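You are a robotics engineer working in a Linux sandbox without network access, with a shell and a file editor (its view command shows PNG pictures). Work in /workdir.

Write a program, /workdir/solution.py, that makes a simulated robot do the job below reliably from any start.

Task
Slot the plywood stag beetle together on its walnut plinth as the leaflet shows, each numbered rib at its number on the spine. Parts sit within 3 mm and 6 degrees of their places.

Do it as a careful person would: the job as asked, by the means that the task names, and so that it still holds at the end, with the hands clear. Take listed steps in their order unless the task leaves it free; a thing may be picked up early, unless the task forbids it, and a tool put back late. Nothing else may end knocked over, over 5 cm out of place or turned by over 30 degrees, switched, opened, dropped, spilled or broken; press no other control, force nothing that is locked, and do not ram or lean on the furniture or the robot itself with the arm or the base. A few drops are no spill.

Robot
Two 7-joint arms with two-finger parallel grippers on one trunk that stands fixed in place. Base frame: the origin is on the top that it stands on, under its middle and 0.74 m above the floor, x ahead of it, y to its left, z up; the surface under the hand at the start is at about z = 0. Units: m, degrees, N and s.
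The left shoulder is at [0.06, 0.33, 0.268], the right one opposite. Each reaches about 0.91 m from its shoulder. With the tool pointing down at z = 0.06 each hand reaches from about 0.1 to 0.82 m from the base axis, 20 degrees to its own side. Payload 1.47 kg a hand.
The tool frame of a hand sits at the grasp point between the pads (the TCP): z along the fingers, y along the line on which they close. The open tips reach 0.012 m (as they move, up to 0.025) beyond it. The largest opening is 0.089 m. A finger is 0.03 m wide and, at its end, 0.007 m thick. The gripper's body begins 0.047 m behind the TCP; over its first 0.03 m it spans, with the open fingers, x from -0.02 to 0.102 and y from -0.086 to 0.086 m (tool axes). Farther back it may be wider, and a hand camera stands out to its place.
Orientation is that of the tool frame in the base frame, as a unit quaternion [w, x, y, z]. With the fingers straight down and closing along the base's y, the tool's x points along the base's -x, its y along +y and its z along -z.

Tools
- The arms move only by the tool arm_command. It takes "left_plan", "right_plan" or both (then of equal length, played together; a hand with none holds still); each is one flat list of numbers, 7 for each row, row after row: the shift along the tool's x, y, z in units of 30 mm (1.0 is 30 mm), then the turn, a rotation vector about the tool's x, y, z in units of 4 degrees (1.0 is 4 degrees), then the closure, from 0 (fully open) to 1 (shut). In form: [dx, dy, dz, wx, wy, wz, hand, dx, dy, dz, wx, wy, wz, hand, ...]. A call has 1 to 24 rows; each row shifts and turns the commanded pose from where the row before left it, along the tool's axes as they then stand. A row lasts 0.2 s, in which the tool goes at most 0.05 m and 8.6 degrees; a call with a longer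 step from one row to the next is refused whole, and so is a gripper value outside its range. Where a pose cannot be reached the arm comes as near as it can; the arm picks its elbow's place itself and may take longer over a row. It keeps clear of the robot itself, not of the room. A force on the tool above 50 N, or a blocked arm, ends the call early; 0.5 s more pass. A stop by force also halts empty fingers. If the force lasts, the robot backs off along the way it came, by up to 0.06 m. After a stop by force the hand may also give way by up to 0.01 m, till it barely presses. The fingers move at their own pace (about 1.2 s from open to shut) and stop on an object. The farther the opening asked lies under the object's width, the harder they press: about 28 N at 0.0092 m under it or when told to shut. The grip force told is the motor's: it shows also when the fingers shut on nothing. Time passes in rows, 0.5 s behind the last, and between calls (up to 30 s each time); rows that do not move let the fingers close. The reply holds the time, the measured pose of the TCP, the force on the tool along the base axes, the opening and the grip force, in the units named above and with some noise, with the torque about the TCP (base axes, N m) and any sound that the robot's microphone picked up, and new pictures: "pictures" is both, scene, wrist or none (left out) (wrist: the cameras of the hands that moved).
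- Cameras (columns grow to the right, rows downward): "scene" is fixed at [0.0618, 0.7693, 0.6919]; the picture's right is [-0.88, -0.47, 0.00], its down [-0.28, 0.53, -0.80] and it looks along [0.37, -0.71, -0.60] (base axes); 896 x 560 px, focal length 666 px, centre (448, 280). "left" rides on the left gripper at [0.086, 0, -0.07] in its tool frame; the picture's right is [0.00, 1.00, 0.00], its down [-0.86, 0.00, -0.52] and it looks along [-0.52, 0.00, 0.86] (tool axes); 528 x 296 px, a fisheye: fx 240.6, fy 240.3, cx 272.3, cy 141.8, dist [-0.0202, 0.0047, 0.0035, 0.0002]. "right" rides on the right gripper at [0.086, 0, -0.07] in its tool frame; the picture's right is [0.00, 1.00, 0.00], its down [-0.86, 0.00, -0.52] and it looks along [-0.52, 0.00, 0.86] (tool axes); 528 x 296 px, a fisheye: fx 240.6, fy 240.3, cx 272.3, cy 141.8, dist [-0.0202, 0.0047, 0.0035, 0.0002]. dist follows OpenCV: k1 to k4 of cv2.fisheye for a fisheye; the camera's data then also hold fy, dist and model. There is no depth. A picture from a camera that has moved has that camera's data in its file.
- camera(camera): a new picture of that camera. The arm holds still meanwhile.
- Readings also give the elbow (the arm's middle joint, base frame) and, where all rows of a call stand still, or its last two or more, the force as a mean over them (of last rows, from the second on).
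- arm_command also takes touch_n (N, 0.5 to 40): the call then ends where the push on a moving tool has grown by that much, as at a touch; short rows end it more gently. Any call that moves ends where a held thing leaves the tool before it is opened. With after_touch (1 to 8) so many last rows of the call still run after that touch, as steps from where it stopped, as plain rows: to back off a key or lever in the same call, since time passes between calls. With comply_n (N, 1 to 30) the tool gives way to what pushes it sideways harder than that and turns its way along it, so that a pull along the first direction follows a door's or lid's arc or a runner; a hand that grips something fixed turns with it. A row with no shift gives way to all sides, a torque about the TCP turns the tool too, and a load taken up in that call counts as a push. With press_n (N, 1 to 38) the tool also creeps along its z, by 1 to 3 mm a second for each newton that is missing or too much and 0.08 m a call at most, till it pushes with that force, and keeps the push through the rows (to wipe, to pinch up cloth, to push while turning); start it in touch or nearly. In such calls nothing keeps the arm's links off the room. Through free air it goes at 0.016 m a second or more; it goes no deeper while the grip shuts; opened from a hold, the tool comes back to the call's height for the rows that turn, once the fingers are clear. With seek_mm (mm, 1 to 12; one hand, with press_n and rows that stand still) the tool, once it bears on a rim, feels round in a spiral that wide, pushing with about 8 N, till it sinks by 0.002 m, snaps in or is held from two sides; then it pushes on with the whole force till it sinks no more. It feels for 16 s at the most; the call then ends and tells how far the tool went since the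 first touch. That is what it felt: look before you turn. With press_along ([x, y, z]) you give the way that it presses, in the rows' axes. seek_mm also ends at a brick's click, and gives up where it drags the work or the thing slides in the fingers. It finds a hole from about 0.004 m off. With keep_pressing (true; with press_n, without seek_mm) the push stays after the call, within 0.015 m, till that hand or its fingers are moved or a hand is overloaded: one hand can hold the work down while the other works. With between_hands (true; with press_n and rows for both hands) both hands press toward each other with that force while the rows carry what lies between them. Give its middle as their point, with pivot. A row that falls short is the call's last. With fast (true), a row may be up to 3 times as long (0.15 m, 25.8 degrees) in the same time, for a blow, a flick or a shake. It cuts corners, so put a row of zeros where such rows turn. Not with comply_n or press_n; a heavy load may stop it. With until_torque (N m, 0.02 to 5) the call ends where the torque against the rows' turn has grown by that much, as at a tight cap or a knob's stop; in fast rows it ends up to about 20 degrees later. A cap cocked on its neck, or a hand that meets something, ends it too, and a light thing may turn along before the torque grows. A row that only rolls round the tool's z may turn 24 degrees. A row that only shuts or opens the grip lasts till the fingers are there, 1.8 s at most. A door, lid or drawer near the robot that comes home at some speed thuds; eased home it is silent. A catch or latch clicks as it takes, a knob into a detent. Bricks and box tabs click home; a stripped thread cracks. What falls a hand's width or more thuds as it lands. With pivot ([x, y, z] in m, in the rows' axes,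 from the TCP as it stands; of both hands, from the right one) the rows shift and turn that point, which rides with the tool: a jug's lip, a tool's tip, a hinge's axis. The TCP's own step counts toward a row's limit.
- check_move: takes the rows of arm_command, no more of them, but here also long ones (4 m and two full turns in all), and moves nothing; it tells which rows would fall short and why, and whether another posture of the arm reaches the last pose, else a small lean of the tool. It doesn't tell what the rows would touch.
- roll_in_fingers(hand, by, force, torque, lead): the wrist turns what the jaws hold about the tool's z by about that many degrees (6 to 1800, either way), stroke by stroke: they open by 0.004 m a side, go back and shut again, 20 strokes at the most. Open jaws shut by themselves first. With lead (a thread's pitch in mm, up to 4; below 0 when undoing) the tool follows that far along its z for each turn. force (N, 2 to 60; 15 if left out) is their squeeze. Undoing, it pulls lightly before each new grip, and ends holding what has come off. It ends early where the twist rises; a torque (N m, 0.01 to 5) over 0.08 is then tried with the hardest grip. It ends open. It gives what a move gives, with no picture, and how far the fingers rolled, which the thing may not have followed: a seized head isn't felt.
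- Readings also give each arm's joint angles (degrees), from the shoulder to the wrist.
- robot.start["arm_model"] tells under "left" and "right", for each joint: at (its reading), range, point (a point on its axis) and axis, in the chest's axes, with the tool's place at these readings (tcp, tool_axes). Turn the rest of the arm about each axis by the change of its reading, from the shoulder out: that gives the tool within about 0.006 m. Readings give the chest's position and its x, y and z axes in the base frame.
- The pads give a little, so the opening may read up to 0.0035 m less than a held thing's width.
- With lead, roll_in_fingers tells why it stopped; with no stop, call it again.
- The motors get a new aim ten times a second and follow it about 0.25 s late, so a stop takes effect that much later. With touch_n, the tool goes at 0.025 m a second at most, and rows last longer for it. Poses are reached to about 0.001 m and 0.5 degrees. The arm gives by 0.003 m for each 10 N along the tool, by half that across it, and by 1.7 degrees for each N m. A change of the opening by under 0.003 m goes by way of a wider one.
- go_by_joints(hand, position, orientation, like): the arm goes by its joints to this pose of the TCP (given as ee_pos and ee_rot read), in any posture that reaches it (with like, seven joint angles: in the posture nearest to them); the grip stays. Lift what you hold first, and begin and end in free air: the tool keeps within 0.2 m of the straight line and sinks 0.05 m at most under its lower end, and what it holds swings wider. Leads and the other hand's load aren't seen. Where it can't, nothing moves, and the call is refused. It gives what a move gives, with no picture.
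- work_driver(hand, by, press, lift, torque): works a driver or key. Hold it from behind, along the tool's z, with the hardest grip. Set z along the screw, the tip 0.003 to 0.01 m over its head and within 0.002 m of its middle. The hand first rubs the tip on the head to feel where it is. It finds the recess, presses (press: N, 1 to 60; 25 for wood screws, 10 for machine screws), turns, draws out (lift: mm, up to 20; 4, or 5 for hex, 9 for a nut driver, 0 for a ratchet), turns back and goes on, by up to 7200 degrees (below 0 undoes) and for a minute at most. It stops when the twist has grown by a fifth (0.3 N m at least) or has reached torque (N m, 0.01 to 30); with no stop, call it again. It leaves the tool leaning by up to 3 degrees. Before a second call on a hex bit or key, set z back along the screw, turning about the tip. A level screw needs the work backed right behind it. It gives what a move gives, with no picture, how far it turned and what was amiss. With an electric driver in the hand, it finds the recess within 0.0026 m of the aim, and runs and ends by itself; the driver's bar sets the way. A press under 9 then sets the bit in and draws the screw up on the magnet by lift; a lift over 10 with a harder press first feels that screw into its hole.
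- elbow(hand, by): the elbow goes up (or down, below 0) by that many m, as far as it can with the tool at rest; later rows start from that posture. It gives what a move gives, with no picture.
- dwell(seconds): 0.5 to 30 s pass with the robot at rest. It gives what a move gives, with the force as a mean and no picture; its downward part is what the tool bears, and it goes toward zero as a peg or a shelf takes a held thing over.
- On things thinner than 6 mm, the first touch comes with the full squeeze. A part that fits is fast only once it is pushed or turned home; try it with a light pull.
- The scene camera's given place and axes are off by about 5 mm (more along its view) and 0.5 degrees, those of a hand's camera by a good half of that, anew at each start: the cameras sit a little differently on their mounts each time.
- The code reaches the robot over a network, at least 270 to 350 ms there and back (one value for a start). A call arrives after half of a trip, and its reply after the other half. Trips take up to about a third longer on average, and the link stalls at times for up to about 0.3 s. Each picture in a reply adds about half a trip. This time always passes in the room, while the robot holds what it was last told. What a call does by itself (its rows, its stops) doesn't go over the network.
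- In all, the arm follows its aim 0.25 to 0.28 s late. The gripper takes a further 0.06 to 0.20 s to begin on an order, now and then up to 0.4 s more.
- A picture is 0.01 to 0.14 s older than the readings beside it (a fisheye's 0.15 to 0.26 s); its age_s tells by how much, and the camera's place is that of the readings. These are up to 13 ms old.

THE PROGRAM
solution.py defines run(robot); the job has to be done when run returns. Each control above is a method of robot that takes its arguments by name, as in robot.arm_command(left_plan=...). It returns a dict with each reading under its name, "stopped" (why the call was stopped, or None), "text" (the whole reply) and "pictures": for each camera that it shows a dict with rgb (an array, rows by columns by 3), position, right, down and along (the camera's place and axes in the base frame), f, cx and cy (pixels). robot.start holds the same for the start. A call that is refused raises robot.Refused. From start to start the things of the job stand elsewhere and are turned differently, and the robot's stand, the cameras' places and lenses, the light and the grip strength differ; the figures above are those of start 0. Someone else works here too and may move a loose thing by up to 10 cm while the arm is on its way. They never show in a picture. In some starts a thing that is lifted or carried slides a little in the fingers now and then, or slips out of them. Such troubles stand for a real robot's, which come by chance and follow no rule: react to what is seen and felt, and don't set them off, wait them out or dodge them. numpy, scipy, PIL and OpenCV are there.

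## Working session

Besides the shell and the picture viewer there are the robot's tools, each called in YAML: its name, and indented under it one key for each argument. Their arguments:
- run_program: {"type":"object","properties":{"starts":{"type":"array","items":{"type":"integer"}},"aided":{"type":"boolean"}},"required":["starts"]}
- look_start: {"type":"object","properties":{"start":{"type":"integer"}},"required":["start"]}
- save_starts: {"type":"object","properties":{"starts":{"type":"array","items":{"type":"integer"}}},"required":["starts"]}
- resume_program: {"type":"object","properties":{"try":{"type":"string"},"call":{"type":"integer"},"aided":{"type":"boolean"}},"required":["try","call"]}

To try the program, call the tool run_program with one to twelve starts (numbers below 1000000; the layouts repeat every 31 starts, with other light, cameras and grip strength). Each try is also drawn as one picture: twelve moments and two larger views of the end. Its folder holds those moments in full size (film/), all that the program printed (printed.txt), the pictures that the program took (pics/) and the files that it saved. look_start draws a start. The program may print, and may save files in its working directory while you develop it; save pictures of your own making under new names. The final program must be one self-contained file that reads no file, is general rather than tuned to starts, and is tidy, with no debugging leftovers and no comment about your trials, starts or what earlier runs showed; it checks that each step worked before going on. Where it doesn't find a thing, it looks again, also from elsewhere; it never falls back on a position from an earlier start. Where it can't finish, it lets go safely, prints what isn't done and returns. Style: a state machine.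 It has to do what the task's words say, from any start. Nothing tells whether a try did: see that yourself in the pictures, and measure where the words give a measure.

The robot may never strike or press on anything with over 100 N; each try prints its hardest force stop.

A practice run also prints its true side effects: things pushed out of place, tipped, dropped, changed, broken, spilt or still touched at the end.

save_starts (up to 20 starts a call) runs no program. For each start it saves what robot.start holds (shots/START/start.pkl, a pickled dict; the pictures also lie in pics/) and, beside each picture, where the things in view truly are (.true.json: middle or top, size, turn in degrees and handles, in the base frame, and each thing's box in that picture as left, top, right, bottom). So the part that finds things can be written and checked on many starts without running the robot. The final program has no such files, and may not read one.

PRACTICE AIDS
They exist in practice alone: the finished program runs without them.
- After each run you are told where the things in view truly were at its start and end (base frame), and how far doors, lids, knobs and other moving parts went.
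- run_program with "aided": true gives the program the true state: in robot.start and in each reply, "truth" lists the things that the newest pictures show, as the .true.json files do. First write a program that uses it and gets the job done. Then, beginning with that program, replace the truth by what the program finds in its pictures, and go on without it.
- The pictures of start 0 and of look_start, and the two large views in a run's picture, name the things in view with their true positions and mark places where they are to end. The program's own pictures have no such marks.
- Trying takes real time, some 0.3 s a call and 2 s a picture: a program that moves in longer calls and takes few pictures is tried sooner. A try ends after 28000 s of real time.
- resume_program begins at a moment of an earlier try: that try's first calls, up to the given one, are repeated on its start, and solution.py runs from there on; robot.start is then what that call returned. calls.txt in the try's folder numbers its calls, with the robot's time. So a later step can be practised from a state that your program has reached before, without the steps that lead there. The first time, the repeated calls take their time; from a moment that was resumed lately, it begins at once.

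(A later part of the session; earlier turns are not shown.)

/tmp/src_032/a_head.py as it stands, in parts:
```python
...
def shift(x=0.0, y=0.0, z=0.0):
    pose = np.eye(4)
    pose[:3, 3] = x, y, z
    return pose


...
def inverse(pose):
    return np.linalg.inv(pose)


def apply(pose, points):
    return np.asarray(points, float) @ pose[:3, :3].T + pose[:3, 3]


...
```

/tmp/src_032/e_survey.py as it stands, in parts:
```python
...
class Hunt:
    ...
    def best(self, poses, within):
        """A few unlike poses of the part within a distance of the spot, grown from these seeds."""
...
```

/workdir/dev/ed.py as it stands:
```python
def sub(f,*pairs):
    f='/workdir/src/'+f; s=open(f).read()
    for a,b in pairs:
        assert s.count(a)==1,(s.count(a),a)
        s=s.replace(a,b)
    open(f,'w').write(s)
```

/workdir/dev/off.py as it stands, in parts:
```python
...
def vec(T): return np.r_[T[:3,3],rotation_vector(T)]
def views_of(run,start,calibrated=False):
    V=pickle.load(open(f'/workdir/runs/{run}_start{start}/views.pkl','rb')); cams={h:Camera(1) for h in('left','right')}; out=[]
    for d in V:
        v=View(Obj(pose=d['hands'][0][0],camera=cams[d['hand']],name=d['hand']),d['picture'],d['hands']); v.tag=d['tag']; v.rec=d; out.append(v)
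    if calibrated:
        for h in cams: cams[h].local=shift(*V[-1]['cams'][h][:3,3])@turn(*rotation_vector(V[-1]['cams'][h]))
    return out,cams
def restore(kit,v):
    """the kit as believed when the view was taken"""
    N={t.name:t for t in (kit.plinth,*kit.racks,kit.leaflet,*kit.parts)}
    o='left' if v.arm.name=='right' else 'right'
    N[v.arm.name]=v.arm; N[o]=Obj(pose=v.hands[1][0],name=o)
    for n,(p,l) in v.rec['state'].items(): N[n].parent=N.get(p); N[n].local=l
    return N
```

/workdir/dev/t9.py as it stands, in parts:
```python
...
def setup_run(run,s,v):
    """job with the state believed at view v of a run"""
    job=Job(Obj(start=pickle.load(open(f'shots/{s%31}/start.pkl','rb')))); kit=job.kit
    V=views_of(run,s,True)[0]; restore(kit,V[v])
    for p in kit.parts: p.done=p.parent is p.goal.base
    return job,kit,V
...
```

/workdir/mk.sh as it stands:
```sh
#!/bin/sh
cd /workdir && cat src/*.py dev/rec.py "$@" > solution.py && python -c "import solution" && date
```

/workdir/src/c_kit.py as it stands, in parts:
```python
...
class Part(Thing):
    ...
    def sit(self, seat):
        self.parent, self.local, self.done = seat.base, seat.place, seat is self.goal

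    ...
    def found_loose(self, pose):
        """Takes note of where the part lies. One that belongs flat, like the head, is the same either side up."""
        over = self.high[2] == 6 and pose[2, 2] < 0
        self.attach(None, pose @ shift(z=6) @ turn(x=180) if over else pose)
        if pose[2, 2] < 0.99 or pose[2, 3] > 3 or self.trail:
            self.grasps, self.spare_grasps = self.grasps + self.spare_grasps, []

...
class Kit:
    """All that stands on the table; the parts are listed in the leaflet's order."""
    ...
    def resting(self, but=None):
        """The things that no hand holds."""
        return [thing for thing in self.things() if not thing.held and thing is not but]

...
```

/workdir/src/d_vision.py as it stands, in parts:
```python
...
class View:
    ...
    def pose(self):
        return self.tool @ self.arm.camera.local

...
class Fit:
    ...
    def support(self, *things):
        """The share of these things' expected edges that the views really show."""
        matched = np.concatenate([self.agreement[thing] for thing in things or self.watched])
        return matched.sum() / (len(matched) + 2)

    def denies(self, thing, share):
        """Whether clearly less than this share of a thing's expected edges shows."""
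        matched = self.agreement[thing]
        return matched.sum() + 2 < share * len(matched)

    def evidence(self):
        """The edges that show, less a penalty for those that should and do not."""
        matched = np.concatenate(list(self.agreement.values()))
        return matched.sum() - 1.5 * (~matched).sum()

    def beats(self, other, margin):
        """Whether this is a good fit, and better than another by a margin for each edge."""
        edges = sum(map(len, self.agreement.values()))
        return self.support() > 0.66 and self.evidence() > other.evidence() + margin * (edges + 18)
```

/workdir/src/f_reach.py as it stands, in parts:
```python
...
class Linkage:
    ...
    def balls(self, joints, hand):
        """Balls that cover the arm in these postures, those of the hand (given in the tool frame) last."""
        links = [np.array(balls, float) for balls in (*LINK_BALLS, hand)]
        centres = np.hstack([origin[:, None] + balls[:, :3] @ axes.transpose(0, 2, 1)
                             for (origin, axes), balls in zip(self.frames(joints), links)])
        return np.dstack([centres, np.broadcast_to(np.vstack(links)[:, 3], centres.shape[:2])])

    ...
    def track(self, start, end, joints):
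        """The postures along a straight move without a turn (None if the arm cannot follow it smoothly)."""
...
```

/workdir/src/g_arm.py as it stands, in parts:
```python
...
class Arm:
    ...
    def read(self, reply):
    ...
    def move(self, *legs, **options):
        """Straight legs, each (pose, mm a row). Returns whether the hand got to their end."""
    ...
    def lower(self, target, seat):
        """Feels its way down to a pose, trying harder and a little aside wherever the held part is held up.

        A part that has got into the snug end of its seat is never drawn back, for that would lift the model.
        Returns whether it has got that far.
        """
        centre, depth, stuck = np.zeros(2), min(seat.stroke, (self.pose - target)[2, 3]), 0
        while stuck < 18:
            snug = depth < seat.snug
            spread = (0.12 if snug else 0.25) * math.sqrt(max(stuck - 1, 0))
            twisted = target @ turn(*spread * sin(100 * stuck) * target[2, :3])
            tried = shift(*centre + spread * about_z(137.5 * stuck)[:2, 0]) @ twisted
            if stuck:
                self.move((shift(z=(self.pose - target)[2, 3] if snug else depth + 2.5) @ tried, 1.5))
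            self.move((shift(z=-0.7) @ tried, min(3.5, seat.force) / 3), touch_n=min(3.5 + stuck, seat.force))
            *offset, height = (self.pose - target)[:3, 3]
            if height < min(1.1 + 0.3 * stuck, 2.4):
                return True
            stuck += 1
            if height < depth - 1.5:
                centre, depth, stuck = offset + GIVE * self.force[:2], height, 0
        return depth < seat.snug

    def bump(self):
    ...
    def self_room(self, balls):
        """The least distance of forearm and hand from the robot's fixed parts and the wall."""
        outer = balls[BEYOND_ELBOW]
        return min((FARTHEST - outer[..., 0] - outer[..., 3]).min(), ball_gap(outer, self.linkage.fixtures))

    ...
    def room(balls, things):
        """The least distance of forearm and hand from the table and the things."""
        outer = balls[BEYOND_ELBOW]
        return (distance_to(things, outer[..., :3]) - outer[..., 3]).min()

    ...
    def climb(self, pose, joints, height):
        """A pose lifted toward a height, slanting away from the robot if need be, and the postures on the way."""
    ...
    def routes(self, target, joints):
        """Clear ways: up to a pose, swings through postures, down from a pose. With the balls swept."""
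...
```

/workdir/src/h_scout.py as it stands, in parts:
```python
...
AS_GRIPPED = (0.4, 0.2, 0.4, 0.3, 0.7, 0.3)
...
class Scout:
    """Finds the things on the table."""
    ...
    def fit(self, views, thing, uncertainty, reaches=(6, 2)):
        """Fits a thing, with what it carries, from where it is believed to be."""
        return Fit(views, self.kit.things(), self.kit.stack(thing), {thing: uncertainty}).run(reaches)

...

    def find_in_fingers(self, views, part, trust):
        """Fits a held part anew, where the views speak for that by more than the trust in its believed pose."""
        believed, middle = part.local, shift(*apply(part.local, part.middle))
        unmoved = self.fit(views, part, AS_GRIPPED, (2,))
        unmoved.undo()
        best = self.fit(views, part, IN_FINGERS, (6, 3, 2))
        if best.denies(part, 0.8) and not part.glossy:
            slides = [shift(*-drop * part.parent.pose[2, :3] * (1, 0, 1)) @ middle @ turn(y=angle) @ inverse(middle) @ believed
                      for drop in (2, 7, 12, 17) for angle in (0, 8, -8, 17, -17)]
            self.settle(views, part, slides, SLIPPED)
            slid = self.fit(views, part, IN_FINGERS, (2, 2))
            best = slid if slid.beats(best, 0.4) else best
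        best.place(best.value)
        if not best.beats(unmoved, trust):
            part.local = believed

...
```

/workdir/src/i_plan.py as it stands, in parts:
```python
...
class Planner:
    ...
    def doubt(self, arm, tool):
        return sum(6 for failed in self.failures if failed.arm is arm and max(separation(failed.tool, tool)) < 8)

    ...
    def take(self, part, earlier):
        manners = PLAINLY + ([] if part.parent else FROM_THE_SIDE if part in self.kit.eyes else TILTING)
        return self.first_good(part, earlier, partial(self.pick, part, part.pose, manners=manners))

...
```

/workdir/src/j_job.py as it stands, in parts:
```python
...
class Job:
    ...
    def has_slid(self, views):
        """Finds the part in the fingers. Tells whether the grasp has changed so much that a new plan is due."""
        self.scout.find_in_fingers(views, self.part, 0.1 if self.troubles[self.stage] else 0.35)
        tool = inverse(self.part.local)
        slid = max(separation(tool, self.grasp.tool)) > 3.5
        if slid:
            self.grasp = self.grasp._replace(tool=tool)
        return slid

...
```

```bash
cd /workdir; cat dev/v.py; cat dev/off.py | head -60; python dev/v.py 034 "179:131:title plate" "179:132:title plate" "179:133:title plate" "179:134:title plate" "179:137:title plate" "179:138:title plate"
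```

```text
"""python dev/v.py RUN START:VIEW[:thing][:stateview] ... -> pics/v.png  (overlay, state as at the given later view)"""
exec(open('/workdir/dev/off.py').read())
import os
run=sys.argv[1]; ims=[]; labs=[]; C={}
for a in sys.argv[2:]:
    s,v,*r=a.split(':'); v=int(v)
    if s not in C: C[s]=views_of(run,s,True)[0]
    V=C[s]; kit=Kit(); w=V[int(r[1])] if len(r)>1 else V[v]; N=restore(kit,w)
    name=r[0] if r and r[0] else V[v].tag.split(' ',1)[1]
    if name=='-': ims.append(255*(V[v].image/255)**0.7)
    else: ims.append(overlay(V[v],[N[name]],kit.things(),int(os.environ.get('Z',3)),(528,296)))
    labs.append('%s v%d %s %s'%(s,v,V[v].arm.name,V[v].tag))
sheet(ims,int(os.environ.get('C',3)),'v',labs)
"""offline helpers: loads src/*.py into one namespace"""
import glob,sys,pickle,time
sys.path.insert(0,'/workdir/dev'); sys.path.insert(0,'/workdir')
for f in sorted(glob.glob('/workdir/src/*.py')): exec(compile(open(f).read(),f,'exec'))
from PIL import Image
np.set_printoptions(suppress=True,precision=2,linewidth=200)
def sheet(ims,cols,name,labels=None):
    h=max(i.shape[0] for i in ims);w=max(i.shape[1] for i in ims)
    rows=-(-len(ims)//cols);o=np.zeros((h*rows,w*cols,3),np.uint8)
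    for k,i in enumerate(ims):
        i=np.ascontiguousarray(np.clip(i,0,255).astype(np.uint8))
        if i.ndim==2: i=np.dstack([i]*3)
        if labels: cv2.putText(i,str(labels[k]),(4,14),0,0.5,(0,255,255),1)
        o[k//cols*h:k//cols*h+i.shape[0],k%cols*w:k%cols*w+i.shape[1]]=i
    Image.fromarray(o).save('/workdir/pics/'+name+'.png')
class Obj:
    known=True; middle=np.zeros(3)
    def __init__(s,**k): s.__dict__.update(k)
def read_pose(r,h):
    q=r[h+'_ee_rot'];T=np.eye(4);T[:3,:3]=Rotation.from_quat([*q[1:],q[0]]).as_matrix();T[:3,3]=np.array(r[h+'_ee_pos'])*1000;return T
CAM0={'left':Obj(local=CAMERA_MOUNT@shift(-2.5,-0.55,2.7)@turn(-0.12,0.09,0.06)),'right':Obj(local=CAMERA_MOUNT@shift(-1.22,0.65,-6.7)@turn(0.13,-0.12,-0.26))}
def mkview(p,cams=CAM0):
    h=p['hand'];r=p['read'];T=read_pose(r,h)
    T[:3,:3]=Rotation.from_matrix(np.array([p['right'],p['down'],p['along']]).T@CAMERA_MOUNT[:3,:3].T).as_matrix()
    v=View(Obj(pose=T,camera=cams[h],side=h),p,[(read_pose(r,s),r[s+'_grip_width']*1000) for s in('left','right')]); v.read=r; v.tag=p.get('tag'); return v
def load(run): return pickle.load(open(glob.glob(f'/workdir/runs/{run}*/shots.pkl')[0],'rb'))
def overlay(v,watched,things,scale=3,crop=None,gam=0.7):
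    im=cv2.resize(255*(v.image/255)**gam,None,fx=scale,fy=scale,interpolation=cv2.INTER_CUBIC).clip(0,255).astype(np.uint8)
    P=[]
    for t in watched:
        e=Edges(v,t,things,2); P+=list(v.project(apply(t.pose,t.points)))
        for p,s in zip(e.pixels,e.scores):
            k=s.argmax();c=(0,255,0) if s[k]>0.5 and abs(k-4)<=1 else (0,120,255) if s[k]>0.5 else (255,0,255)
            cv2.circle(im,tuple(int(x) for x in np.round(((p+0.5)*scale-0.5)*16)),20,c,-1,cv2.LINE_AA,4)
    if crop:
        c=(np.min(P,0)+np.max(P,0))/2*scale; x=int(np.clip(c[0]-crop[0]/2,0,im.shape[1]-crop[0]));y=int(np.clip(c[1]-crop[1]/2,0,im.shape[0]-crop[1]))
        im=im[y:y+crop[1],x:x+crop[0]]
    return im
def rendered(v,things):
    px=np.stack(np.meshgrid(np.arange(528.),np.arange(296.)),-1); return np.nan_to_num(v.render(px,things)[1])
def vec(T): return np.r_[T[:3,3],rotation_vector(T)]
def views_of(run,start,calibrated=False):
    V=pickle.load(open(f'/workdir/runs/{run}_start{start}/views.pkl','rb')); cams={h:Camera(1) for h in('left','right')}; out=[]
    for d in V:
        v=View(Obj(pose=d['hands'][0][0],camera=cams[d['hand']],name=d['hand']),d['picture'],d['hands']); v.tag=d['tag']; v.rec=d; out.append(v)
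    if calibrated:
        for h in cams: cams[h].local=shift(*V[-1]['cams'][h][:3,3])@turn(*rotation_vector(V[-1]['cams'][h]))
    return out,cams
def restore(kit,v):
    """the kit as believed when the view was taken"""
    N={t.name:t for t in (kit.plinth,*kit.racks,kit.leaflet,*kit.parts)}
    o='left' if v.arm.name=='right' else 'right'
    N[v.arm.name]=v.arm; N[o]=Obj(pose=v.hands[1][0],name=o)
    for n,(p,l) in v.rec['state'].items(): N[n].parent=N.get(p); N[n].local=l
    return N
```

View /workdir/pics/v.png

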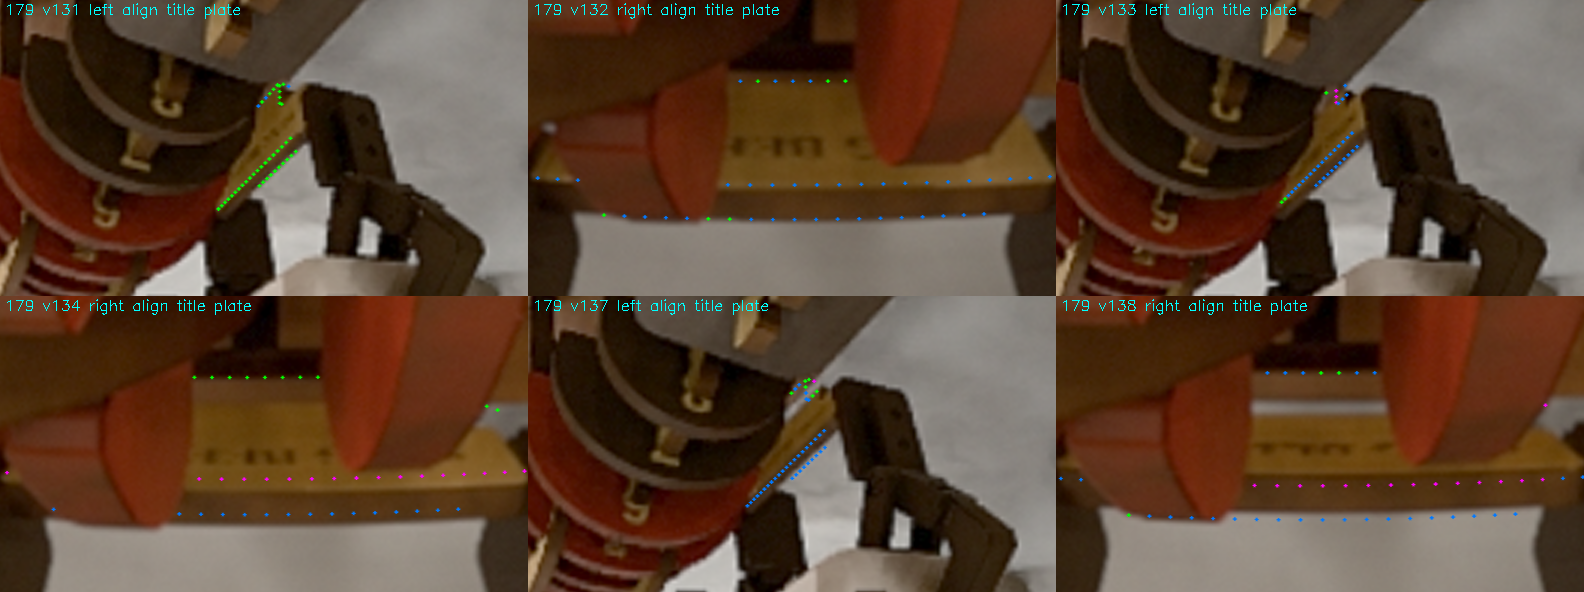

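```bash
cd /workdir; sed -n '/^class Fit/,/^class [A-EG-Z]/p' src/d_vision.py; cat > dev/t50.py <<'E'
exec(open('/workdir/dev/off.py').read())
def test(run,s,pairs,trust=0.1,name='title plate',first=None):
    V=views_of(run,s,True)[0]
    for a,b in pairs:
        kit=Kit(); N=restore(kit,V[first or b]); L0=N[name].local; N=restore(kit,V[b]); p=N[name]; p.local=L0
        V[b].arm.parent=None
        sc=Scout(kit,[]); t=time.time()
        o=sc.settle
        def st(*a,**k):
            f=o(*a,**k); print('    settle',vec(inverse(L0)@p.local).round(1),'%.2f %.0f'%(f.support(),f.evidence())); return f
        sc.settle=st
        sc.find_in_fingers([V[a],V[b]],p,trust)
        r=vec(inverse(L0)@p.local).round(1); f=sc.fit([V[a],V[b]],p,AS_GRIPPED,(2,))
        print(s,a,b,r,'%.2f %.0f'%(f.support(),f.evidence()),'%.1fs'%(time.time()-t))
if __name__=='__main__':
    test('034',179,[(131,132),(133,134),(135,136),(137,138),(139,140),(141,142)],first=132)
E
python - <<'E'
exec(open('/workdir/dev/ed.py').read())
sub('h_scout.py',("if best.denies(part, 0.8) and not part.glossy:","if best.denies(part, 1.15 - trust) and not part.glossy:"))
E
python dev/t50.py
```

```text
class Fit:
    """Moves the free things (or cameras) until the edges of the watched things match the views.

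    free maps each to its uncertainty: shifts along and turns about axes through its middle, which are
    its own if another thing carries it, and else those of the table or the hand.
    """

    def __init__(self, views, things, watched, free):
        self.views, self.things, self.watched = views, things, watched
        self.origins = {body: body.local for body in free}
        self.sigma = np.concatenate(list(free.values())).astype(float)
        self.axes = np.flatnonzero(self.sigma)
        self.value = np.zeros(len(self.axes))   # in units of the uncertainty
        self.agreement = {}

    def place(self, value):
        twists = np.zeros(len(self.sigma))
        twists[self.axes] = value * self.sigma[self.axes]
        for (body, origin), twist in zip(self.origins.items(), twists.reshape(-1, 6)):
            frame = origin @ shift(*body.middle)
            frame = frame if isinstance(body.parent, Thing) else shift(*frame[:3, 3])
            body.local = frame @ shift(*twist[:3]) @ turn(*twist[3:]) @ inverse(frame) @ origin

    def undo(self):
        self.place(0 * self.value)

    def run(self, reaches=(6, 2)):
        for number, reach in enumerate(reaches):
            edges = [Edges(view, thing, self.things, reach) for view in self.views for thing in self.watched]
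            scores = np.vstack([e.scores for e in edges])
            owners = np.repeat([self.watched.index(e.thing) for e in edges], [len(e.scores) for e in edges])
            slopes = np.zeros((len(scores), len(self.axes)))
            for axis, nudge in enumerate(0.01 * np.eye(len(self.axes))):
                self.place(self.value + nudge)
                slopes[:, axis] = np.concatenate([e.offsets() for e in edges]) / 0.01
            step = self.search(scores, slopes) if number == 0 and reach > 2 else 0 * self.value
            step, matched = self.polish(scores, slopes, step)
            self.value = self.value + step
            self.place(self.value)
            self.agreement = {thing: matched[owners == k] for k, thing in enumerate(self.watched)}
        return self

    def search(self, scores, slopes):
        """The step with the best total score, by ever finer random sampling."""
        random, best = np.random.default_rng(0), 0 * self.value
        rows = np.arange(0, len(scores), 1 + len(scores) // 400)
        if not len(rows):
            return best
        for spread, blur in ((1.2, 2.5), (0.5, 1.5), (0.2, 1), (0.07, 0.5)):
            merit = cv2.GaussianBlur(np.clip(scores[rows], 0, 1) ** 2, (13, 1), blur)
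            merit = np.pad(merit, ((0, 0), (1, 1)), constant_values=0.05)
            trials = np.vstack([best, best + spread * random.standard_normal((1500, len(best)))])
            columns = np.rint(trials @ slopes[rows].T / Edges.STEP).astype(int) + merit.shape[1] // 2
            total = merit[np.arange(len(rows)), np.clip(columns, 0, merit.shape[1] - 1)].mean(1)
            best = trials[np.argmax(total - 0.003 * ((trials + self.value) ** 2).sum(1))]
        return best

    def polish(self, scores, slopes, step):
        """Robust least squares on the nearest peaks of the scores; also tells which edges then match."""
        before, peak, after = scores[:, :-2], scores[:, 1:-1], scores[:, 2:]
        columns = np.arange(peak.shape[1]) - peak.shape[1] // 2
        places = (columns + 0.5 * (after - before) / np.maximum(2 * peak - before - after, 1e-6)) * Edges.STEP
        places = np.where((peak > before) & (peak >= after) & (peak > 0.5), places, 99)
        rows = np.arange(len(scores))
        for tolerance in (1.5, 1.0, 0.6, 0.5, 0.5):
            misses = places - (slopes @ step)[:, None]
            nearest = np.abs(misses).argmin(1)
            miss = misses[rows, nearest]
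            weight = peak[rows, nearest] ** 2 / (1 + (miss / tolerance) ** 2) ** 2 * (np.abs(miss) < 3)
            normal = slopes.T @ (weight[:, None] * slopes) + np.eye(len(step))
            step = step + np.linalg.solve(normal, slopes.T @ (weight * miss) - self.value - step)
        return step, np.abs(miss) < 1

    def support(self, *things):
        """The share of these things' expected edges that the views really show."""
        matched = np.concatenate([self.agreement[thing] for thing in things or self.watched])
        return matched.sum() / (len(matched) + 2)

    def denies(self, thing, share):
        """Whether clearly less than this share of a thing's expected edges shows."""
        matched = self.agreement[thing]
        return matched.sum() + 2 < share * len(matched)

    def evidence(self):
        """The edges that show, less a penalty for those that should and do not."""
        matched = np.concatenate(list(self.agreement.values()))
        return matched.sum() - 1.5 * (~matched).sum()

    def beats(self, other, margin):
        """Whether this is a good fit, and better than another by a margin for each edge."""
        edges = sum(map(len, self.agreement.values()))
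        return self.support() > 0.66 and self.evidence() > other.evidence() + margin * (edges + 18)


    settle [ 0.  -1.  -0.8  0.2 -0.1 -0.1] 0.97 86
179 131 132 [ 0.  -0.3  0.1  0.2 -0.  -0. ] 0.98 88 1.4s
    settle [ 0.  -3.8 -1.7 -4.9 -0.1 -0.1] 0.95 78
179 133 134 [ 0.   2.4  0.6  2.9 -0.  -0. ] 0.88 62 1.3s
    settle [ 0.  -4.3 -1.1 -7.2 -0.  -0.1] 0.94 74
179 135 136 [ 0.   2.1  0.5  1.9 -0.  -0.1] 0.88 61 1.3s
    settle [  0.   -6.5   0.1 -14.   -0.   -0.1] 0.98 82
179 137 138 [-0.   2.3 -0.2  0.9  0.   0. ] 0.77 38 1.3s
    settle [  0.   -3.8   1.5 -12.3  -0.1  -0.1] 0.78 74
179 139 140 [ 0.   0.3  1.  -5.3 -0.   0.1] 0.67 32 1.8s
    settle [ 0.   0.8  0.1 -3.4  0.  -0.1] 0.74 60
179 141 142 [ 0.  -1.   0.3 -6.4  0.   0. ] 0.67 30 1.9s
```

```bash
cd /workdir; python - <<'E'
exec(open('/workdir/dev/ed.py').read())
sub('h_scout.py',
('''    def find_in_fingers(self, views, part, trust):
        """Fits a held part anew, where the views speak for that by more than the trust in its believed pose."""
        believed, middle = part.local, shift(*apply(part.local, part.middle))
''','''    def find_in_fingers(self, views, part, doubted):
        """Fits a held part anew where the views speak for that: clearly so, unless its believed pose is in doubt."""
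        believed, middle, trust = part.local, shift(*apply(part.local, part.middle)), 0.1 if doubted else 0.35
'''),
("if best.denies(part, 1.15 - trust) and not part.glossy:","if (doubted or best.denies(part, 0.8)) and not part.glossy:"),
("best = slid if slid.beats(best, 0.4) else best","best = slid if slid.beats(best, 1.15 * trust) else best"))
sub('j_job.py',("self.scout.find_in_fingers(views, self.part, 0.1 if self.troubles[self.stage] else 0.35)","self.scout.find_in_fingers(views, self.part, doubted=self.troubles[self.stage] > 0)"))
sub('g_arm.py',
('''        A part that has got into the snug end of its seat is never drawn back, for that would lift the model.
        Returns whether it has got that far.
        """
''','''        A part that has got into the snug end of its seat, or clings to it, is not drawn out again, for that would
        lift the model. Returns whether the part stays in.
        """
'''),
('''            snug = depth < seat.snug
            spread = (0.12 if snug else 0.25) * math.sqrt(max(stuck - 1, 0))
''','''            snug, pull = depth < seat.snug, 0
            spread = (0.12 if snug else 0.25 if depth < seat.stroke - 3 else 0.36) * math.sqrt(max(stuck - 1, 0))
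'''),
('''                self.move((shift(z=(self.pose - target)[2, 3] if snug else depth + 2.5) @ tried, 1.5))
            self.move((shift(z=-0.7) @ tried, min(3.5, seat.force) / 3), touch_n=min(3.5 + stuck, seat.force))
''','''                pull = self.ease_to(shift(z=(self.pose - target)[2, 3] if snug else depth + 2.5) @ tried)
            self.move((shift(z=-0.7) @ tried, min(3.5, seat.force) / 3), touch_n=min(3.5 + stuck, seat.force) + pull)
'''),
('''        return depth < seat.snug
''','''        way_out = (shift(*centre, z) @ target for z in np.arange(depth + 3, seat.stroke + 4, 3))
        if depth >= seat.snug and all(self.ease_to(pose) < 1.2 for pose in way_out):
            return False
        self.move((shift(*centre, depth) @ target, 1))
        return True

    def ease_to(self, pose):
        """A short, slow move. Returns the force that then pulls the hand down."""
        self.move(*[(pose, 1.5)] * 3)
        return max(-float(self.force[2]), 0)
'''))
E
python dev/t50.py; cat src/i_plan.py
```

```text
    settle [ 0.  -1.  -0.8  0.2 -0.1 -0.1] 0.97 86
179 131 132 [ 0.  -0.3  0.1  0.2 -0.  -0. ] 0.98 88 1.4s
    settle [ 0.  -3.8 -1.7 -4.9 -0.1 -0.1] 0.95 78
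179 133 134 [ 0.   2.4  0.6  2.9 -0.  -0. ] 0.88 62 1.3s
    settle [ 0.  -4.3 -1.1 -7.2 -0.  -0.1] 0.94 74
179 135 136 [ 0.   2.1  0.5  1.9 -0.  -0.1] 0.88 61 1.3s
    settle [  0.   -6.5   0.1 -14.   -0.   -0.1] 0.98 82
179 137 138 [  0.   -6.6   0.  -14.   -0.1  -0.1] 0.98 81 1.4s
    settle [  0.   -3.8   1.5 -12.3  -0.1  -0.1] 0.78 74
179 139 140 [ 0.   0.3  1.  -5.3 -0.   0.1] 0.67 32 1.8s
    settle [ 0.   0.8  0.1 -3.4  0.  -0.1] 0.74 60
179 141 142 [ 0.  -1.   0.3 -6.4  0.   0. ] 0.67 30 1.8s
# ---------------------------------------------------------------- choosing hands and grasps

# how far off a part the hand pauses to look at it, how far the closing fingers tilt it, and which way the hand leaves
Manner = namedtuple("Manner", "lift cost tilt way", defaults=[0, 0, way_out])
PLAINLY = [Manner(60), Manner(38, 4)]
TILTING = [Manner(plain.lift, plain.cost + 7, tilt) for tilt in (15, -15) for plain in PLAINLY]
FROM_THE_SIDE = [Manner(120, 12, 0, way_back)]
DETOUR = 15   # the cost of a change of grasp
BETWEEN_ARMS = shift(340, 0, 260)


class Stance(namedtuple("Stance", "cost arm grasp pose tool gap joints back seat taker", defaults=[None] * 9)):
    """An arm at a part that has this pose: the hand's pose and opening, the posture, and the shift to draw back by.

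    When the arm gives the part up there, a seat takes it or the other arm in the taker's stance.
    """

    def plus(self, cost):
        return self._replace(cost=self.cost + cost)

    def __bool__(self):
        return bool(self.cost < np.inf)

    def __lt__(self, other):
        return self.cost < other.cost


NO_STANCE = Stance(np.inf)


def both_ways(grasps):
    """Each grasp with the camera on either side, the best first; better where the camera overlooks the part."""
    tools = [(grasp, grasp.tool @ turn(z=flip)) for grasp in grasps for flip in (0, 180)]
    return sorted((grasp._replace(tool=tool, cost=grasp.cost + 0.7 * (tool[0, 3] * tool[0, 0] > 10))
                   for grasp, tool in tools), key=lambda grasp: grasp.cost)


def opening(grasp, spare):
    return min(grasp.width + spare, 88)


def fit_together(giving, taking):
    """Whether two hands can have these grasps at once, and come and go along their fingers."""
    if giving.tool[:3, 2] @ taking.tool[:3, 2] > 0.55:
        return False
    points = apply(giving.tool, hand_points(opening(giving, 10)))
    points = np.vstack([points + distance * way for distance in (0, 15, 30)
                        for way in (taking.tool[:3, 2], -giving.tool[:3, 2])])
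    return hand_distance(taking.tool, opening(taking, 10), points) > 2.5


def meeting_poses(arm, giving, taking):
    """Poses of a part in the air, at which each of the two hands comes from about its own side."""
    backs = -giving.tool[:3, 2], -taking.tool[:3, 2]
    up = unit(backs[0] + backs[1]) if backs[0] @ backs[1] > -0.9999 else giving.tool[:3, 0]
    left = unit(backs[0] - backs[1]) * arm.side
    level = np.eye(4)
    level[:3, :3] = np.cross(left, up), left, up
    return [BETWEEN_ARMS @ turn(z=yaw) @ turn(x=roll) @ turn(y=pitch) @ level
            for yaw in (0, 30, -30) for roll in (0, 25, -25) for pitch in (0, -35)]


class Planner:
    """Finds stances. An "onward" function tells the best way for an arm to be rid of a part in a grasp."""

    def __init__(self, kit, arms):
        self.kit, self.arms = kit, arms
        self.failures = []   # stances that did not work

    def doubt(self, arm, tool):
        return sum(6 for failed in self.failures if failed.arm is arm and max(separation(failed.tool, tool)) < 8)

    def tightness(self, part, tool, gap, way=way_out):
        """The cost of the hand's nearness to other things. A part that is held already may make do with less room."""
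        clearance = hand_clearance(tool, gap, self.kit.resting(part) + part.bumps, way)
        return 4 / max(clearance, 0.3) if clearance > (-1.5 if part.held else 0.5) else np.inf

    def stance(self, arm, part, grasp, pose, spares, manner):
        """The best way for an arm to have this grasp on a part at this pose, or at one that looks the same.

        spares are the amounts by which the hand may be opened wider there, the most welcome first.
        """
        best, askew = NO_STANCE, shift(z=14) @ turn(x=manner.tilt) @ shift(z=-14)
        for twin in (pose @ symmetry for symmetry in part.turns):
            tool, cost, gap = twin @ grasp.tool @ askew, np.inf, 0
            for rank, wider in enumerate(opening(grasp, spare) for spare in spares):
                if tool[2, 2] < 0.1 and rank + 0.6 < min(cost, best.cost):
                    risk = self.tightness(part, tool, wider, manner.way) + self.doubt(arm, tool)
                    cost, gap = min((cost, gap), (rank + risk, wider))
            if cost < best.cost:
                back = shift(*manner.lift * manner.way(tool))
                joints, awkward = arm.posture(tool, back)
                best = min(best, Stance(cost + awkward, arm, grasp, twin, tool, gap, joints, back))
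        return best

    def pick(self, part, pose, onward, manners=PLAINLY):
        """The best stance in which to take a part from this pose, the cost of going on included."""
        best = NO_STANCE
        for manner, grasp, arm in itertools.product(manners, both_ways(part.grasps), self.arms):
            cost = manner.cost + grasp.cost
            if cost + 2 < best.cost and (grasp.width == 6 or not manner.tilt):
                stance = self.stance(arm, part, grasp, pose, (20, 14) if manner.tilt else (14, 10, 6), manner).plus(cost)
                if stance < best:
                    best = min(best, stance.plus(onward(arm, part, grasp).cost))
        return best

    def to_seat(self, seats, arm, part, grasp):
        """Into the best of these seats, each given with the cost of getting from there to the goal."""
        best = NO_STANCE
        for cost, seat in seats:
            if cost < best.cost and way_out(seat.pose @ grasp.tool)[2] > 0.9:
                stance = self.stance(arm, part, grasp, seat.pose, (7, 5), Manner(seat.stroke + 15))
                best = min(best, stance.plus(cost)._replace(seat=seat))
        return best

    def to_other_hand(self, takings, arm, part, giving):
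        """To the other arm, in the best of its grasps, each given with the cost of going on from it."""
        best = NO_STANCE
        for (cost, taking), symmetry in itertools.product(takings[arm.other], part.turns):
            twin = taking._replace(tool=symmetry @ taking.tool)
            if cost + 5 < best.cost and fit_together(giving, twin):
                for pose in meeting_poses(arm, giving, twin):
                    giver, taker = self.in_the_air(arm, giving, pose), self.in_the_air(arm.other, twin, pose)
                    if giver and taker:
                        best = min(best, giver.plus(taker.cost + cost)._replace(taker=taker))
        return best

    def in_the_air(self, arm, grasp, pose):
        tool = pose @ grasp.tool
        back = shift(*-90 * tool[:3, 2])
        joints, awkward = arm.posture(tool, back)
        return Stance(awkward + self.doubt(arm, tool), arm, grasp, pose, tool, opening(grasp, 10), joints, back)

    def to_show(self, part, grasp):
        """Up between the arms, with a face toward the other one."""
        return min(self.in_the_air(part.parent, grasp, BETWEEN_ARMS @ turn(z=yaw)) for yaw in (0, 180))

    def stands(self, part, earlier):
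        """The vacant stands, each with the cost of getting from it to the goal once the earlier parts are in."""
        vacant, onward = [seat for seat in part.stands if self.kit.vacant(part, seat)], partial(self.to_seat, [(0, part.goal)])
        with self.kit.imagining(earlier):
            costs = [DETOUR + self.pick(part, seat.pose, onward).cost for seat in vacant]
        return sorted(zip(costs, vacant), key=lambda stand: stand[0])

    def onwards(self, part, earlier):
        """Ever more roundabout onward functions. With earlier parts still to be placed, none leads to the goal."""
        seats = [] if earlier else [(0, part.goal)]
        yield partial(self.to_seat, seats)
        seats = seats + self.stands(part, earlier)
        yield partial(self.to_seat, seats)
        takings = {arm: sorted(((DETOUR + grasp.cost + self.to_seat(seats, arm, part, grasp).cost, grasp)
                                for grasp in both_ways(part.grasps)), key=lambda taking: taking[0])
                   for arm in self.arms}
        yield partial(self.to_other_hand, takings)
        if part.root is part:
            yield partial(self.to_seat, [(3 * DETOUR, bed) for bed in part.beds if self.kit.vacant(part, bed)])

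    def first_good(self, part, earlier, plan):
        """The best of what plan makes of the onward functions, trying no more of them than is worth while."""
        best = NO_STANCE
        for number, onward in enumerate(self.onwards(part, earlier), 1):
            best = min(best, plan(onward))
            if best.cost < 8 + number * DETOUR:
                break
        return best

    def take(self, part, earlier):
        manners = PLAINLY + ([] if part.parent else FROM_THE_SIDE if part in self.kit.eyes else TILTING)
        return self.first_good(part, earlier, partial(self.pick, part, part.pose, manners=manners))

    def give(self, part, grasp, earlier):
        return self.first_good(part, earlier, lambda onward: onward(part.parent, part, grasp))

    def draw_out(self, part):
        """The stance of a shut hand on a loose part that cannot be taken, with a seat to which it can draw the part."""
        ways = [shift(*distance * about_z(azimuth)[:, 0]) for distance in (20, 45, 80) for azimuth in range(0, 360, 30)]
        ends = sorted(self.pick(part, way @ part.pose, lambda *_: Stance(np.linalg.norm(way[:3, 3]) / 30))._replace(back=way)
                      for way in ways if self.kit.slides(part, way))
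        starts = sorted(self.stance(arm, part, press, part.pose, (0,), Manner(38)).plus(press.cost)
                        for press in both_ways(presses(part)) for arm in self.arms)
        for way, start in itertools.product([end.back for end in ends if end], filter(None, starts)):
            path = np.linspace(start.tool, way @ start.tool, 6)
            if all(self.tightness(part, tool, 0) < 3 for tool in path) and start.arm.leeway(start.tool, way, start.joints) > 0:
                return start._replace(seat=self.kit.seat_at(way @ part.pose))
        return NO_STANCE

    def shut_in(self, part, count):
        """Whether a part could hardly be moved any more once so many of the earlier parts are in their places."""
        earlier = self.kit.earlier(part)
        with self.kit.imagining(earlier[:count]):
            stance = self.take(part, earlier[count:])
            return not stance or hand_clearance(stance.tool, stance.gap, earlier[:count]) < 1.5

    def to_table(self, part, grasp):
        """Onto a free spot of the table."""
        spots = [shift(x, y) for x in (250, 350, 450) for y in range(-500, 501, 100)]
        seats = [(0, self.kit.seat_at(spot)) for spot in spots if self.kit.room_for(part, spot)]
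        return self.to_seat(seats, part.parent, part, grasp)

    def within_reach(self, part):
        """Whether a hand can get at a part's goal when its turn comes."""
        with self.kit.imagining(self.kit.earlier(part)):
            return any(self.to_seat([(0, part.goal)], arm, part, grasp)
                       for grasp in both_ways(part.grasps) for arm in self.arms)

    def plinth_shift(self):
        """A small shift of the plinth along itself, if some goal is within reach only that way."""
        plinth, before = self.kit.plinth, self.kit.plinth.local
        ways = [distance * before[:2, 0] for distance in (0, 43, -43)]
        for way in ways:
            plinth.local = shift(*way) @ before
            fine = all(map(self.within_reach, self.kit.todo()[1:]))
            plinth.local = before
            if fine and (not way.any() or self.kit.room_for(plinth, shift(*way) @ before)):
                return way
        return ways[0]
```

```bash
cd /workdir; cat runs/034_start0/printed.txt | head -20; cat runs/034_start16/printed.txt; grep -n "plinth" runs/034_start16/log.txt | awk '$4<0.66' | head; cat dev/t9.py dev/why.py
```

```text
  found right eye [ 353. -253.   10.] tilt 0 view 19
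  found left eye [ 415. -153.   10.] tilt 0 view 22
  found neck [189.  55.  12.] tilt 0 view 25
  plan right eye right cost 21 back [ 0.  0. 60.] None
  plan neck right cost 2 back [-0.  0. 60.] None
  found left eye [ 294. -217.   10.] tilt 0 view 106
  plan left eye right cost 35 back [-83.  16.  85.] None
Trouble: the right arm finds no clear way
  plan left eye right cost 35 back [-83.  16.  85.] None
Trouble: the right arm finds no clear way
  plan left eye right cost 53 back [-83.  16.  85.] None
Trouble: the right arm finds no clear way
  plan left eye right cost 53 back [-83.  16.  85.] None
Trouble: the right arm finds no clear way
  plan left eye right cost 71 back [-83.  16.  85.] None
Trouble: the right arm finds no clear way
  plan left eye right cost 71 back [-83.  16.  85.] None
Trouble: the right arm finds no clear way
  plan left eye right cost 89 back [-83.  16.  85.] None
Trouble: the right arm finds no clear way
  found right eye [ 225. -154.   10.] tilt 0 view 19
  found left eye [ 518. -149.   10.] tilt 0 view 22
  found neck [570. 431.  12.] tilt 0 view 24
  plan neck left cost 6 back [ 0.  0. 60.] None
Trouble: the neck has left the fingers
  found neck [556. 572.   3.] tilt 90 view 101
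Trouble: the neck is not where it was
  found neck [528. 638.   3.] tilt 90 view 118
  plan neck left cost 27 back [-0. -0. 60.] None
  found left eye [203. 337.  10.] tilt 0 view 136
  plan left eye left cost 22 back [85. -2. 85.] None
Trouble: the plinth is not where it was
  plan right eye left cost 6 back [ 0.  0. 60.] None
The beetle is complete.
877:     fit v144 0.50 | plinth [-0.7  0.2  0.   0.   0.   0.6] | plinth 20/36
984:     fit v156 0.51 | plinth [-0.5 -0.3  0.   0.   0.   0.1] | plinth 35/36
exec(open('/workdir/dev/off.py').read())
LAY=pickle.load(open('dev/lay31.pkl','rb'))
def setup(s):
    job=Job(Obj(start=pickle.load(open(f'shots/{s}/start.pkl','rb')))); kit=job.kit
    for t in (kit.plinth,*kit.racks,kit.leaflet,kit.neck,*kit.eyes): t.local=LAY[s][t.name]
    if kit.leaflet.local is None: kit.leaflet.local=shift(530 if kit.racks[0].local[0,3]>340 else 481,np.mean([r.local[1,3] for r in kit.racks]))
    kit.extinguisher.local=shift(y=kit.leaflet.local[1,3])
    for e,x in zip(kit.eyes,(50,95)):
        if e.local is None: e.parent,e.local=kit.racks[1],shift(x,5,11)
    return job,kit
def setup_run(run,s,v):
    """job with the state believed at view v of a run"""
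    job=Job(Obj(start=pickle.load(open(f'shots/{s%31}/start.pkl','rb')))); kit=job.kit
    V=views_of(run,s,True)[0]; restore(kit,V[v])
    for p in kit.parts: p.done=p.parent is p.goal.base
    return job,kit,V
_setup=setup
def setup(s):
    if s<1000: return _setup(s)
    r=np.random.default_rng(s); job,kit=_setup(int(r.integers(31))); L=kit.leaflet.pose[:3,3]
    for p in (kit.neck,*kit.eyes): p.parent=p.local=None
    old=kit.plinth.local; kit.plinth.local=None
    for _ in range(3000):
        T=shift(r.uniform(197,375),np.mean([k.local[1,3] for k in kit.racks])+r.uniform(-50,50))@turn(z=r.uniform(-180,180)); P=apply(T,kit.plinth.points)
        if distance_to(kit.things(),P,np.inf).min()>8 and min(np.linalg.norm(P[:,:2]-f,axis=1).min() for f in (*FEET,(0,0)))>95: break
    else: T=old
    kit.plinth.local=T
    for p in (kit.neck,*kit.eyes):
        while True:
            c=(r.uniform(68,605),L[1]+r.uniform(28,490)) if p is kit.neck else (r.uniform(130,540),L[1]+r.uniform(-550,-50))
            T=shift(*c)@(turn(z=r.uniform(-180,180)) if p is kit.neck else p.rests[0 if r.random()<0.94 else r.integers(1,25)]); P=apply(T,p.points)
            d=[distance_to([t],P,np.inf).min() for t in (kit.plinth,*kit.racks,kit.leaflet)]
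            if d[0]>17 and min(d[1:3])>3 and d[3]>(30 if p is kit.neck else 20) and not (c[0]>L[0]-10 and abs(c[1]-L[1])<240) and min(math.dist(c,f) for f in FEET)>(106 if p is kit.neck else 150) and math.hypot(*c)>170 and all(math.dist(c,q.centre[:2])>50 for q in (kit.neck,*kit.eyes) if q.known): break
        p.found_loose(T)
    return job,kit
exec(open('/workdir/dev/t9.py').read())
exec(open('/workdir/dev/c3.py').read().split("job,kit,V=setup_run")[0])
def why(job,p):
    kit=job.kit
    for g in both_ways(p.grasps):
        for sym in p.turns:
            tool=p.pose@sym@g.tool
            if tool[2,2]>=0.1: continue
            gap=opening(g,6); c=hand_clearance(tool,gap,kit.resting(p))
            if distance_to([],apply(tool,hand_points(round(gap)))).min()<0: continue
            worst=min(kit.resting(p),key=lambda t:hand_clearance(tool,gap,[t])).name
            out=[]
            for arm in job.arms:
                R=list(arm.linkage.ranked(tool)); j,a=arm.posture(tool,shift(*38*way_out(tool)))
                b=[arm.linkage.balls(q,HAND_BALLS) for q,_ in R]
                out.append('%s n%d self %.0f scen %.0f awk %.1f'%(arm.name[0],len(R),max(map(arm.self_room,b),default=-99),max((arm.room(x,kit.scenery()) for x in b),default=-99),a))
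            print('w%d'%g.width,tool[:3,3].round(),'z',tool[:3,2].round(1),'x',tool[:3,0].round(1),'clear %.1f'%c,worst if c<1 else '','|',*out)
```

```bash
cd /workdir; python - <<'E'
exec(open('/workdir/dev/ed.py').read())
sub('h_scout.py',
("believed, middle, trust = part.local, shift(*apply(part.local, part.middle)), 0.1 if doubted else 0.35","believed, middle = part.local, shift(*apply(part.local, part.middle))"),
("slid.beats(best, 1.15 * trust)","slid.beats(best, 0 if doubted else 0.4)"),
("best.beats(unmoved, trust)","best.beats(unmoved, 0.1 if doubted else 0.35)"))
E
python dev/t50.py | grep -v settle; cat > dev/t51.py <<'E'
exec(open('/workdir/dev/t9.py').read())
job,kit,V=setup_run('034',0,-1)
p=kit.eyes[0]; print(p.parent, p.pose[:3,3]); 
p.found_loose(shift(294,-217)); 
for q in kit.parts[:kit.parts.index(p)]: q.sit(q.goal)
st=job.planner.take(p,[]); arm=st.arm; print(st.cost,arm.name,st.joints,st.tool)
pose=st.back@st.tool; j=arm.linkage.track(st.tool,pose,st.joints)[-1]; arm.gap=st.gap
for h in (0,150,190,240,290):
    top,post=arm.climb(pose,j,h); b=arm.balls(post[-1:]); print(h,top[:3,3],post[-1].round(),arm.room(b,kit.resting()),arm.self_room(b))
print(len(list(arm.routes(pose,j))))
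E
python dev/t51.py; grep -n -A12 "== approach left eye" runs/034_start0/log.txt | sed -n 14,50p | cut -c1-260
```

```text
179 131 132 [ 0.  -0.3  0.1  0.2 -0.  -0. ] 0.98 88 1.4s
179 133 134 [ 0.  -4.  -2.2 -4.8 -0.1 -0.2] 0.94 76 1.4s
179 135 136 [ 0.  -4.6 -1.5 -7.2 -0.1 -0.1] 0.93 70 1.3s
179 137 138 [  0.   -6.6   0.  -14.   -0.1  -0.1] 0.98 81 1.3s
179 139 140 [ 0.   0.3  1.  -5.3 -0.   0.1] 0.67 32 1.8s
179 141 142 [ 0.  -1.   0.3 -6.4  0.   0. ] 0.67 30 1.8s
None [ 293.71 -217.06    0.  ]
--
716:== approach left eye
717-   #430 t=1082 r r1  at [ 308.  -188.1  160.5] err [-0.5  0.1  0. ] F [0.  0.2 0.2] gap 23.2 
718-== recover left eye
719-== choose left eye
720:== approach left eye
721-== recover left eye
722-== choose left eye
723:== approach left eye
724-== recover left eye
725-== choose left eye
726:== approach left eye
727-== recover left eye
728-== choose left eye
729:== approach left eye
730-== recover left eye
731-== choose left eye
732:== approach left eye
733-== recover left eye
734-== choose left eye
735:== approach left eye
736-== recover left eye
737-== choose left eye
738:== approach left eye
739-== recover left eye
740-== choose left eye
741:== approach left eye
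742-== recover left eye
743-== choose left eye
744:== approach left eye
745-== recover left eye
746-== give_up left eye
747-== finish left eye
748-   #431 t=1115 l go  at [515.2 290.7 330. ] err [ 0.5 -0.9  0.2] F [0.2 0.9 0.4] gap 19.5 [-3.  3. -2. 98. 18. 90. 31.]
749-   #432 t=1117 l go  at [271.5 541.6 329.8] err [-0.6 -0.5 -0.2] F [-0.4 -0.4 -0.2] gap 19.5 [-44. -35.  -1. 132.  -0.  84.   0.]
750-   #433 t=1119 r go  at [ 272.  -542.5  330.1] err [-0.1 -0.4  0.1] F [0.  0.1 0.1] gap 23.2 [-43. -35.  -1. 131.  -1.  84.   1.]Traceback (most recent call last):
  File "/workdir/dev/t51.py", line 6, in <module>
    st=job.planner.take(p,[]); arm=st.arm; print(st.cost,arm.name,st.joints,st.tool)
                                                         ^^^^^^^^
AttributeError: 'NoneType' object has no attribute 'name'
```

```bash
cd /workdir; python - <<'E'
exec(open('/workdir/dev/ed.py').read())
sub('h_scout.py',("0 if doubted else 0.4","0.05 if doubted else 0.4"),("for drop in (2, 7, 12, 17)","for drop in (0, 3, 7, 12, 17)"))
E
python dev/t50.py | grep -v settle; sed -i 's/p.found_loose(shift(294,-217))/p.trail=[1];p.found_loose(p.pose)/; s/for q in kit.parts\[:kit.parts.index(p)\]: q.sit(q.goal)//' dev/t51.py; python dev/t51.py
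```

```text
179 131 132 [ 0.  -0.3  0.1  0.2 -0.  -0. ] 0.98 88 1.8s
179 133 134 [ 0.  -3.5 -1.2 -5.1 -0.1 -0.2] 0.96 78 1.9s
179 135 136 [ 0.  -4.  -0.6 -7.3 -0.  -0.1] 0.95 76 1.8s
179 137 138 [  0.   -6.8  -0.3 -13.9  -0.1  -0.1] 0.98 83 1.9s
179 139 140 [  0.   -7.6   2.4 -19.3  -0.1  -0.2] 0.91 122 2.5s
179 141 142 [ 0.  -1.   0.3 -6.4  0.   0. ] 0.67 30 2.5s
None [ 293.71 -217.06    0.  ]
34.85770677847884 right [ 24.95  44.06  46.23 173.34  71.86 -81.51  18.  ] [[   0.69   -0.19    0.69  286.53]
 [  -0.14   -0.98   -0.14 -215.64]
 [   0.71    0.     -0.71   35.75]
 [   0.      0.      0.      1.  ]]
0 [ 203.28 -199.2   120.6 ] [ 20.  39.  91. 172. 113. -84.  11.] 50.235135931777364 36.005172948743024
150 [ 203.28 -199.2   150.  ] [  9.  40. 103. 171. 118. -88.   5.] 62.48725537002959 37.488065000192876
190 [ 203.28 -199.2   190.  ] [ -4.  39. 119. 168. 125. -91.  -6.] 90.21912259139795 30.31032574202996
240 [ 203.28 -199.2   240.  ] [-26.  34. 140. 161. 131. -91. -23.] 129.81998581351337 23.719898077527574
290 [ 203.28 -199.2   290.  ] [-50.  32. 159. 153. 135. -91. -40.] 171.35282435806639 19.501710058628703
1
```

```bash
cd /workdir; python - <<'E'
exec(open('/workdir/dev/ed.py').read())
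sub('g_arm.py',
('''        way_out = (shift(*centre, z) @ target for z in np.arange(depth + 3, seat.stroke + 4, 3))
        if depth >= seat.snug and all(self.ease_to(pose) < 1.2 for pose in way_out):
            return False
        self.move((shift(*centre, depth) @ target, 1))
        return True
''','''        return depth < seat.snug or not self.withdraw(shift(*centre, height) @ target, seat.stroke - height)

    def withdraw(self, start, rise):
        """Lifts the held part step by step, and sets it back if it clings. Returns whether it has come free."""
        free = all(self.ease_to(shift(z=z) @ start) < 1.2 for z in np.arange(3, rise + 3, 3))
        if not free:
            self.move((start, 1))
        return free
'''))
E
sed -n '/def lower/,/def bump/p' src/g_arm.py; time python dev/sim.py 3 2>&1 | tail -4
```

```text
    def lower(self, target, seat):
        """Feels its way down to a pose, trying harder and a little aside wherever the held part is held up.

        A part that has got into the snug end of its seat, or clings to it, is not drawn out again, for that would
        lift the model. Returns whether the part stays in.
        """
        centre, depth, stuck = np.zeros(2), min(seat.stroke, (self.pose - target)[2, 3]), 0
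        while stuck < 18:
            snug, pull = depth < seat.snug, 0
            spread = (0.12 if snug else 0.25 if depth < seat.stroke - 3 else 0.36) * math.sqrt(max(stuck - 1, 0))
            twisted = target @ turn(*spread * sin(100 * stuck) * target[2, :3])
            tried = shift(*centre + spread * about_z(137.5 * stuck)[:2, 0]) @ twisted
            if stuck:
                pull = self.ease_to(shift(z=(self.pose - target)[2, 3] if snug else depth + 2.5) @ tried)
            self.move((shift(z=-0.7) @ tried, min(3.5, seat.force) / 3), touch_n=min(3.5 + stuck, seat.force) + pull)
            *offset, height = (self.pose - target)[:3, 3]
            if height < min(1.1 + 0.3 * stuck, 2.4):
                return True
            stuck += 1
            if height < depth - 1.5:
                centre, depth, stuck = offset + GIVE * self.force[:2], height, 0
        return depth < seat.snug or not self.withdraw(shift(*centre, height) @ target, seat.stroke - height)

    def withdraw(self, start, rise):
        """Lifts the held part step by step, and sets it back if it clings. Returns whether it has come free."""
        free = all(self.ease_to(shift(z=z) @ start) < 1.2 for z in np.arange(3, rise + 3, 3))
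        if not free:
            self.move((start, 1))
        return free

    def ease_to(self, pose):
        """A short, slow move. Returns the force that then pulls the hand down."""
        self.move(*[(pose, 1.5)] * 3)
        return max(-float(self.force[2]), 0)

    def bump(self):
start 3
The beetle is complete.
  sim 982 s, 119 swings, cpu 27
real	0m27.617s
user	0m27.380s
sys	0m0.359s
```

```bash
cd /workdir; ./mk.sh; cp -r src /tmp/src_035; python -c "import ast;ast.parse(open('solution.py').read())"
```

```text
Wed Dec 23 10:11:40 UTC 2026
```

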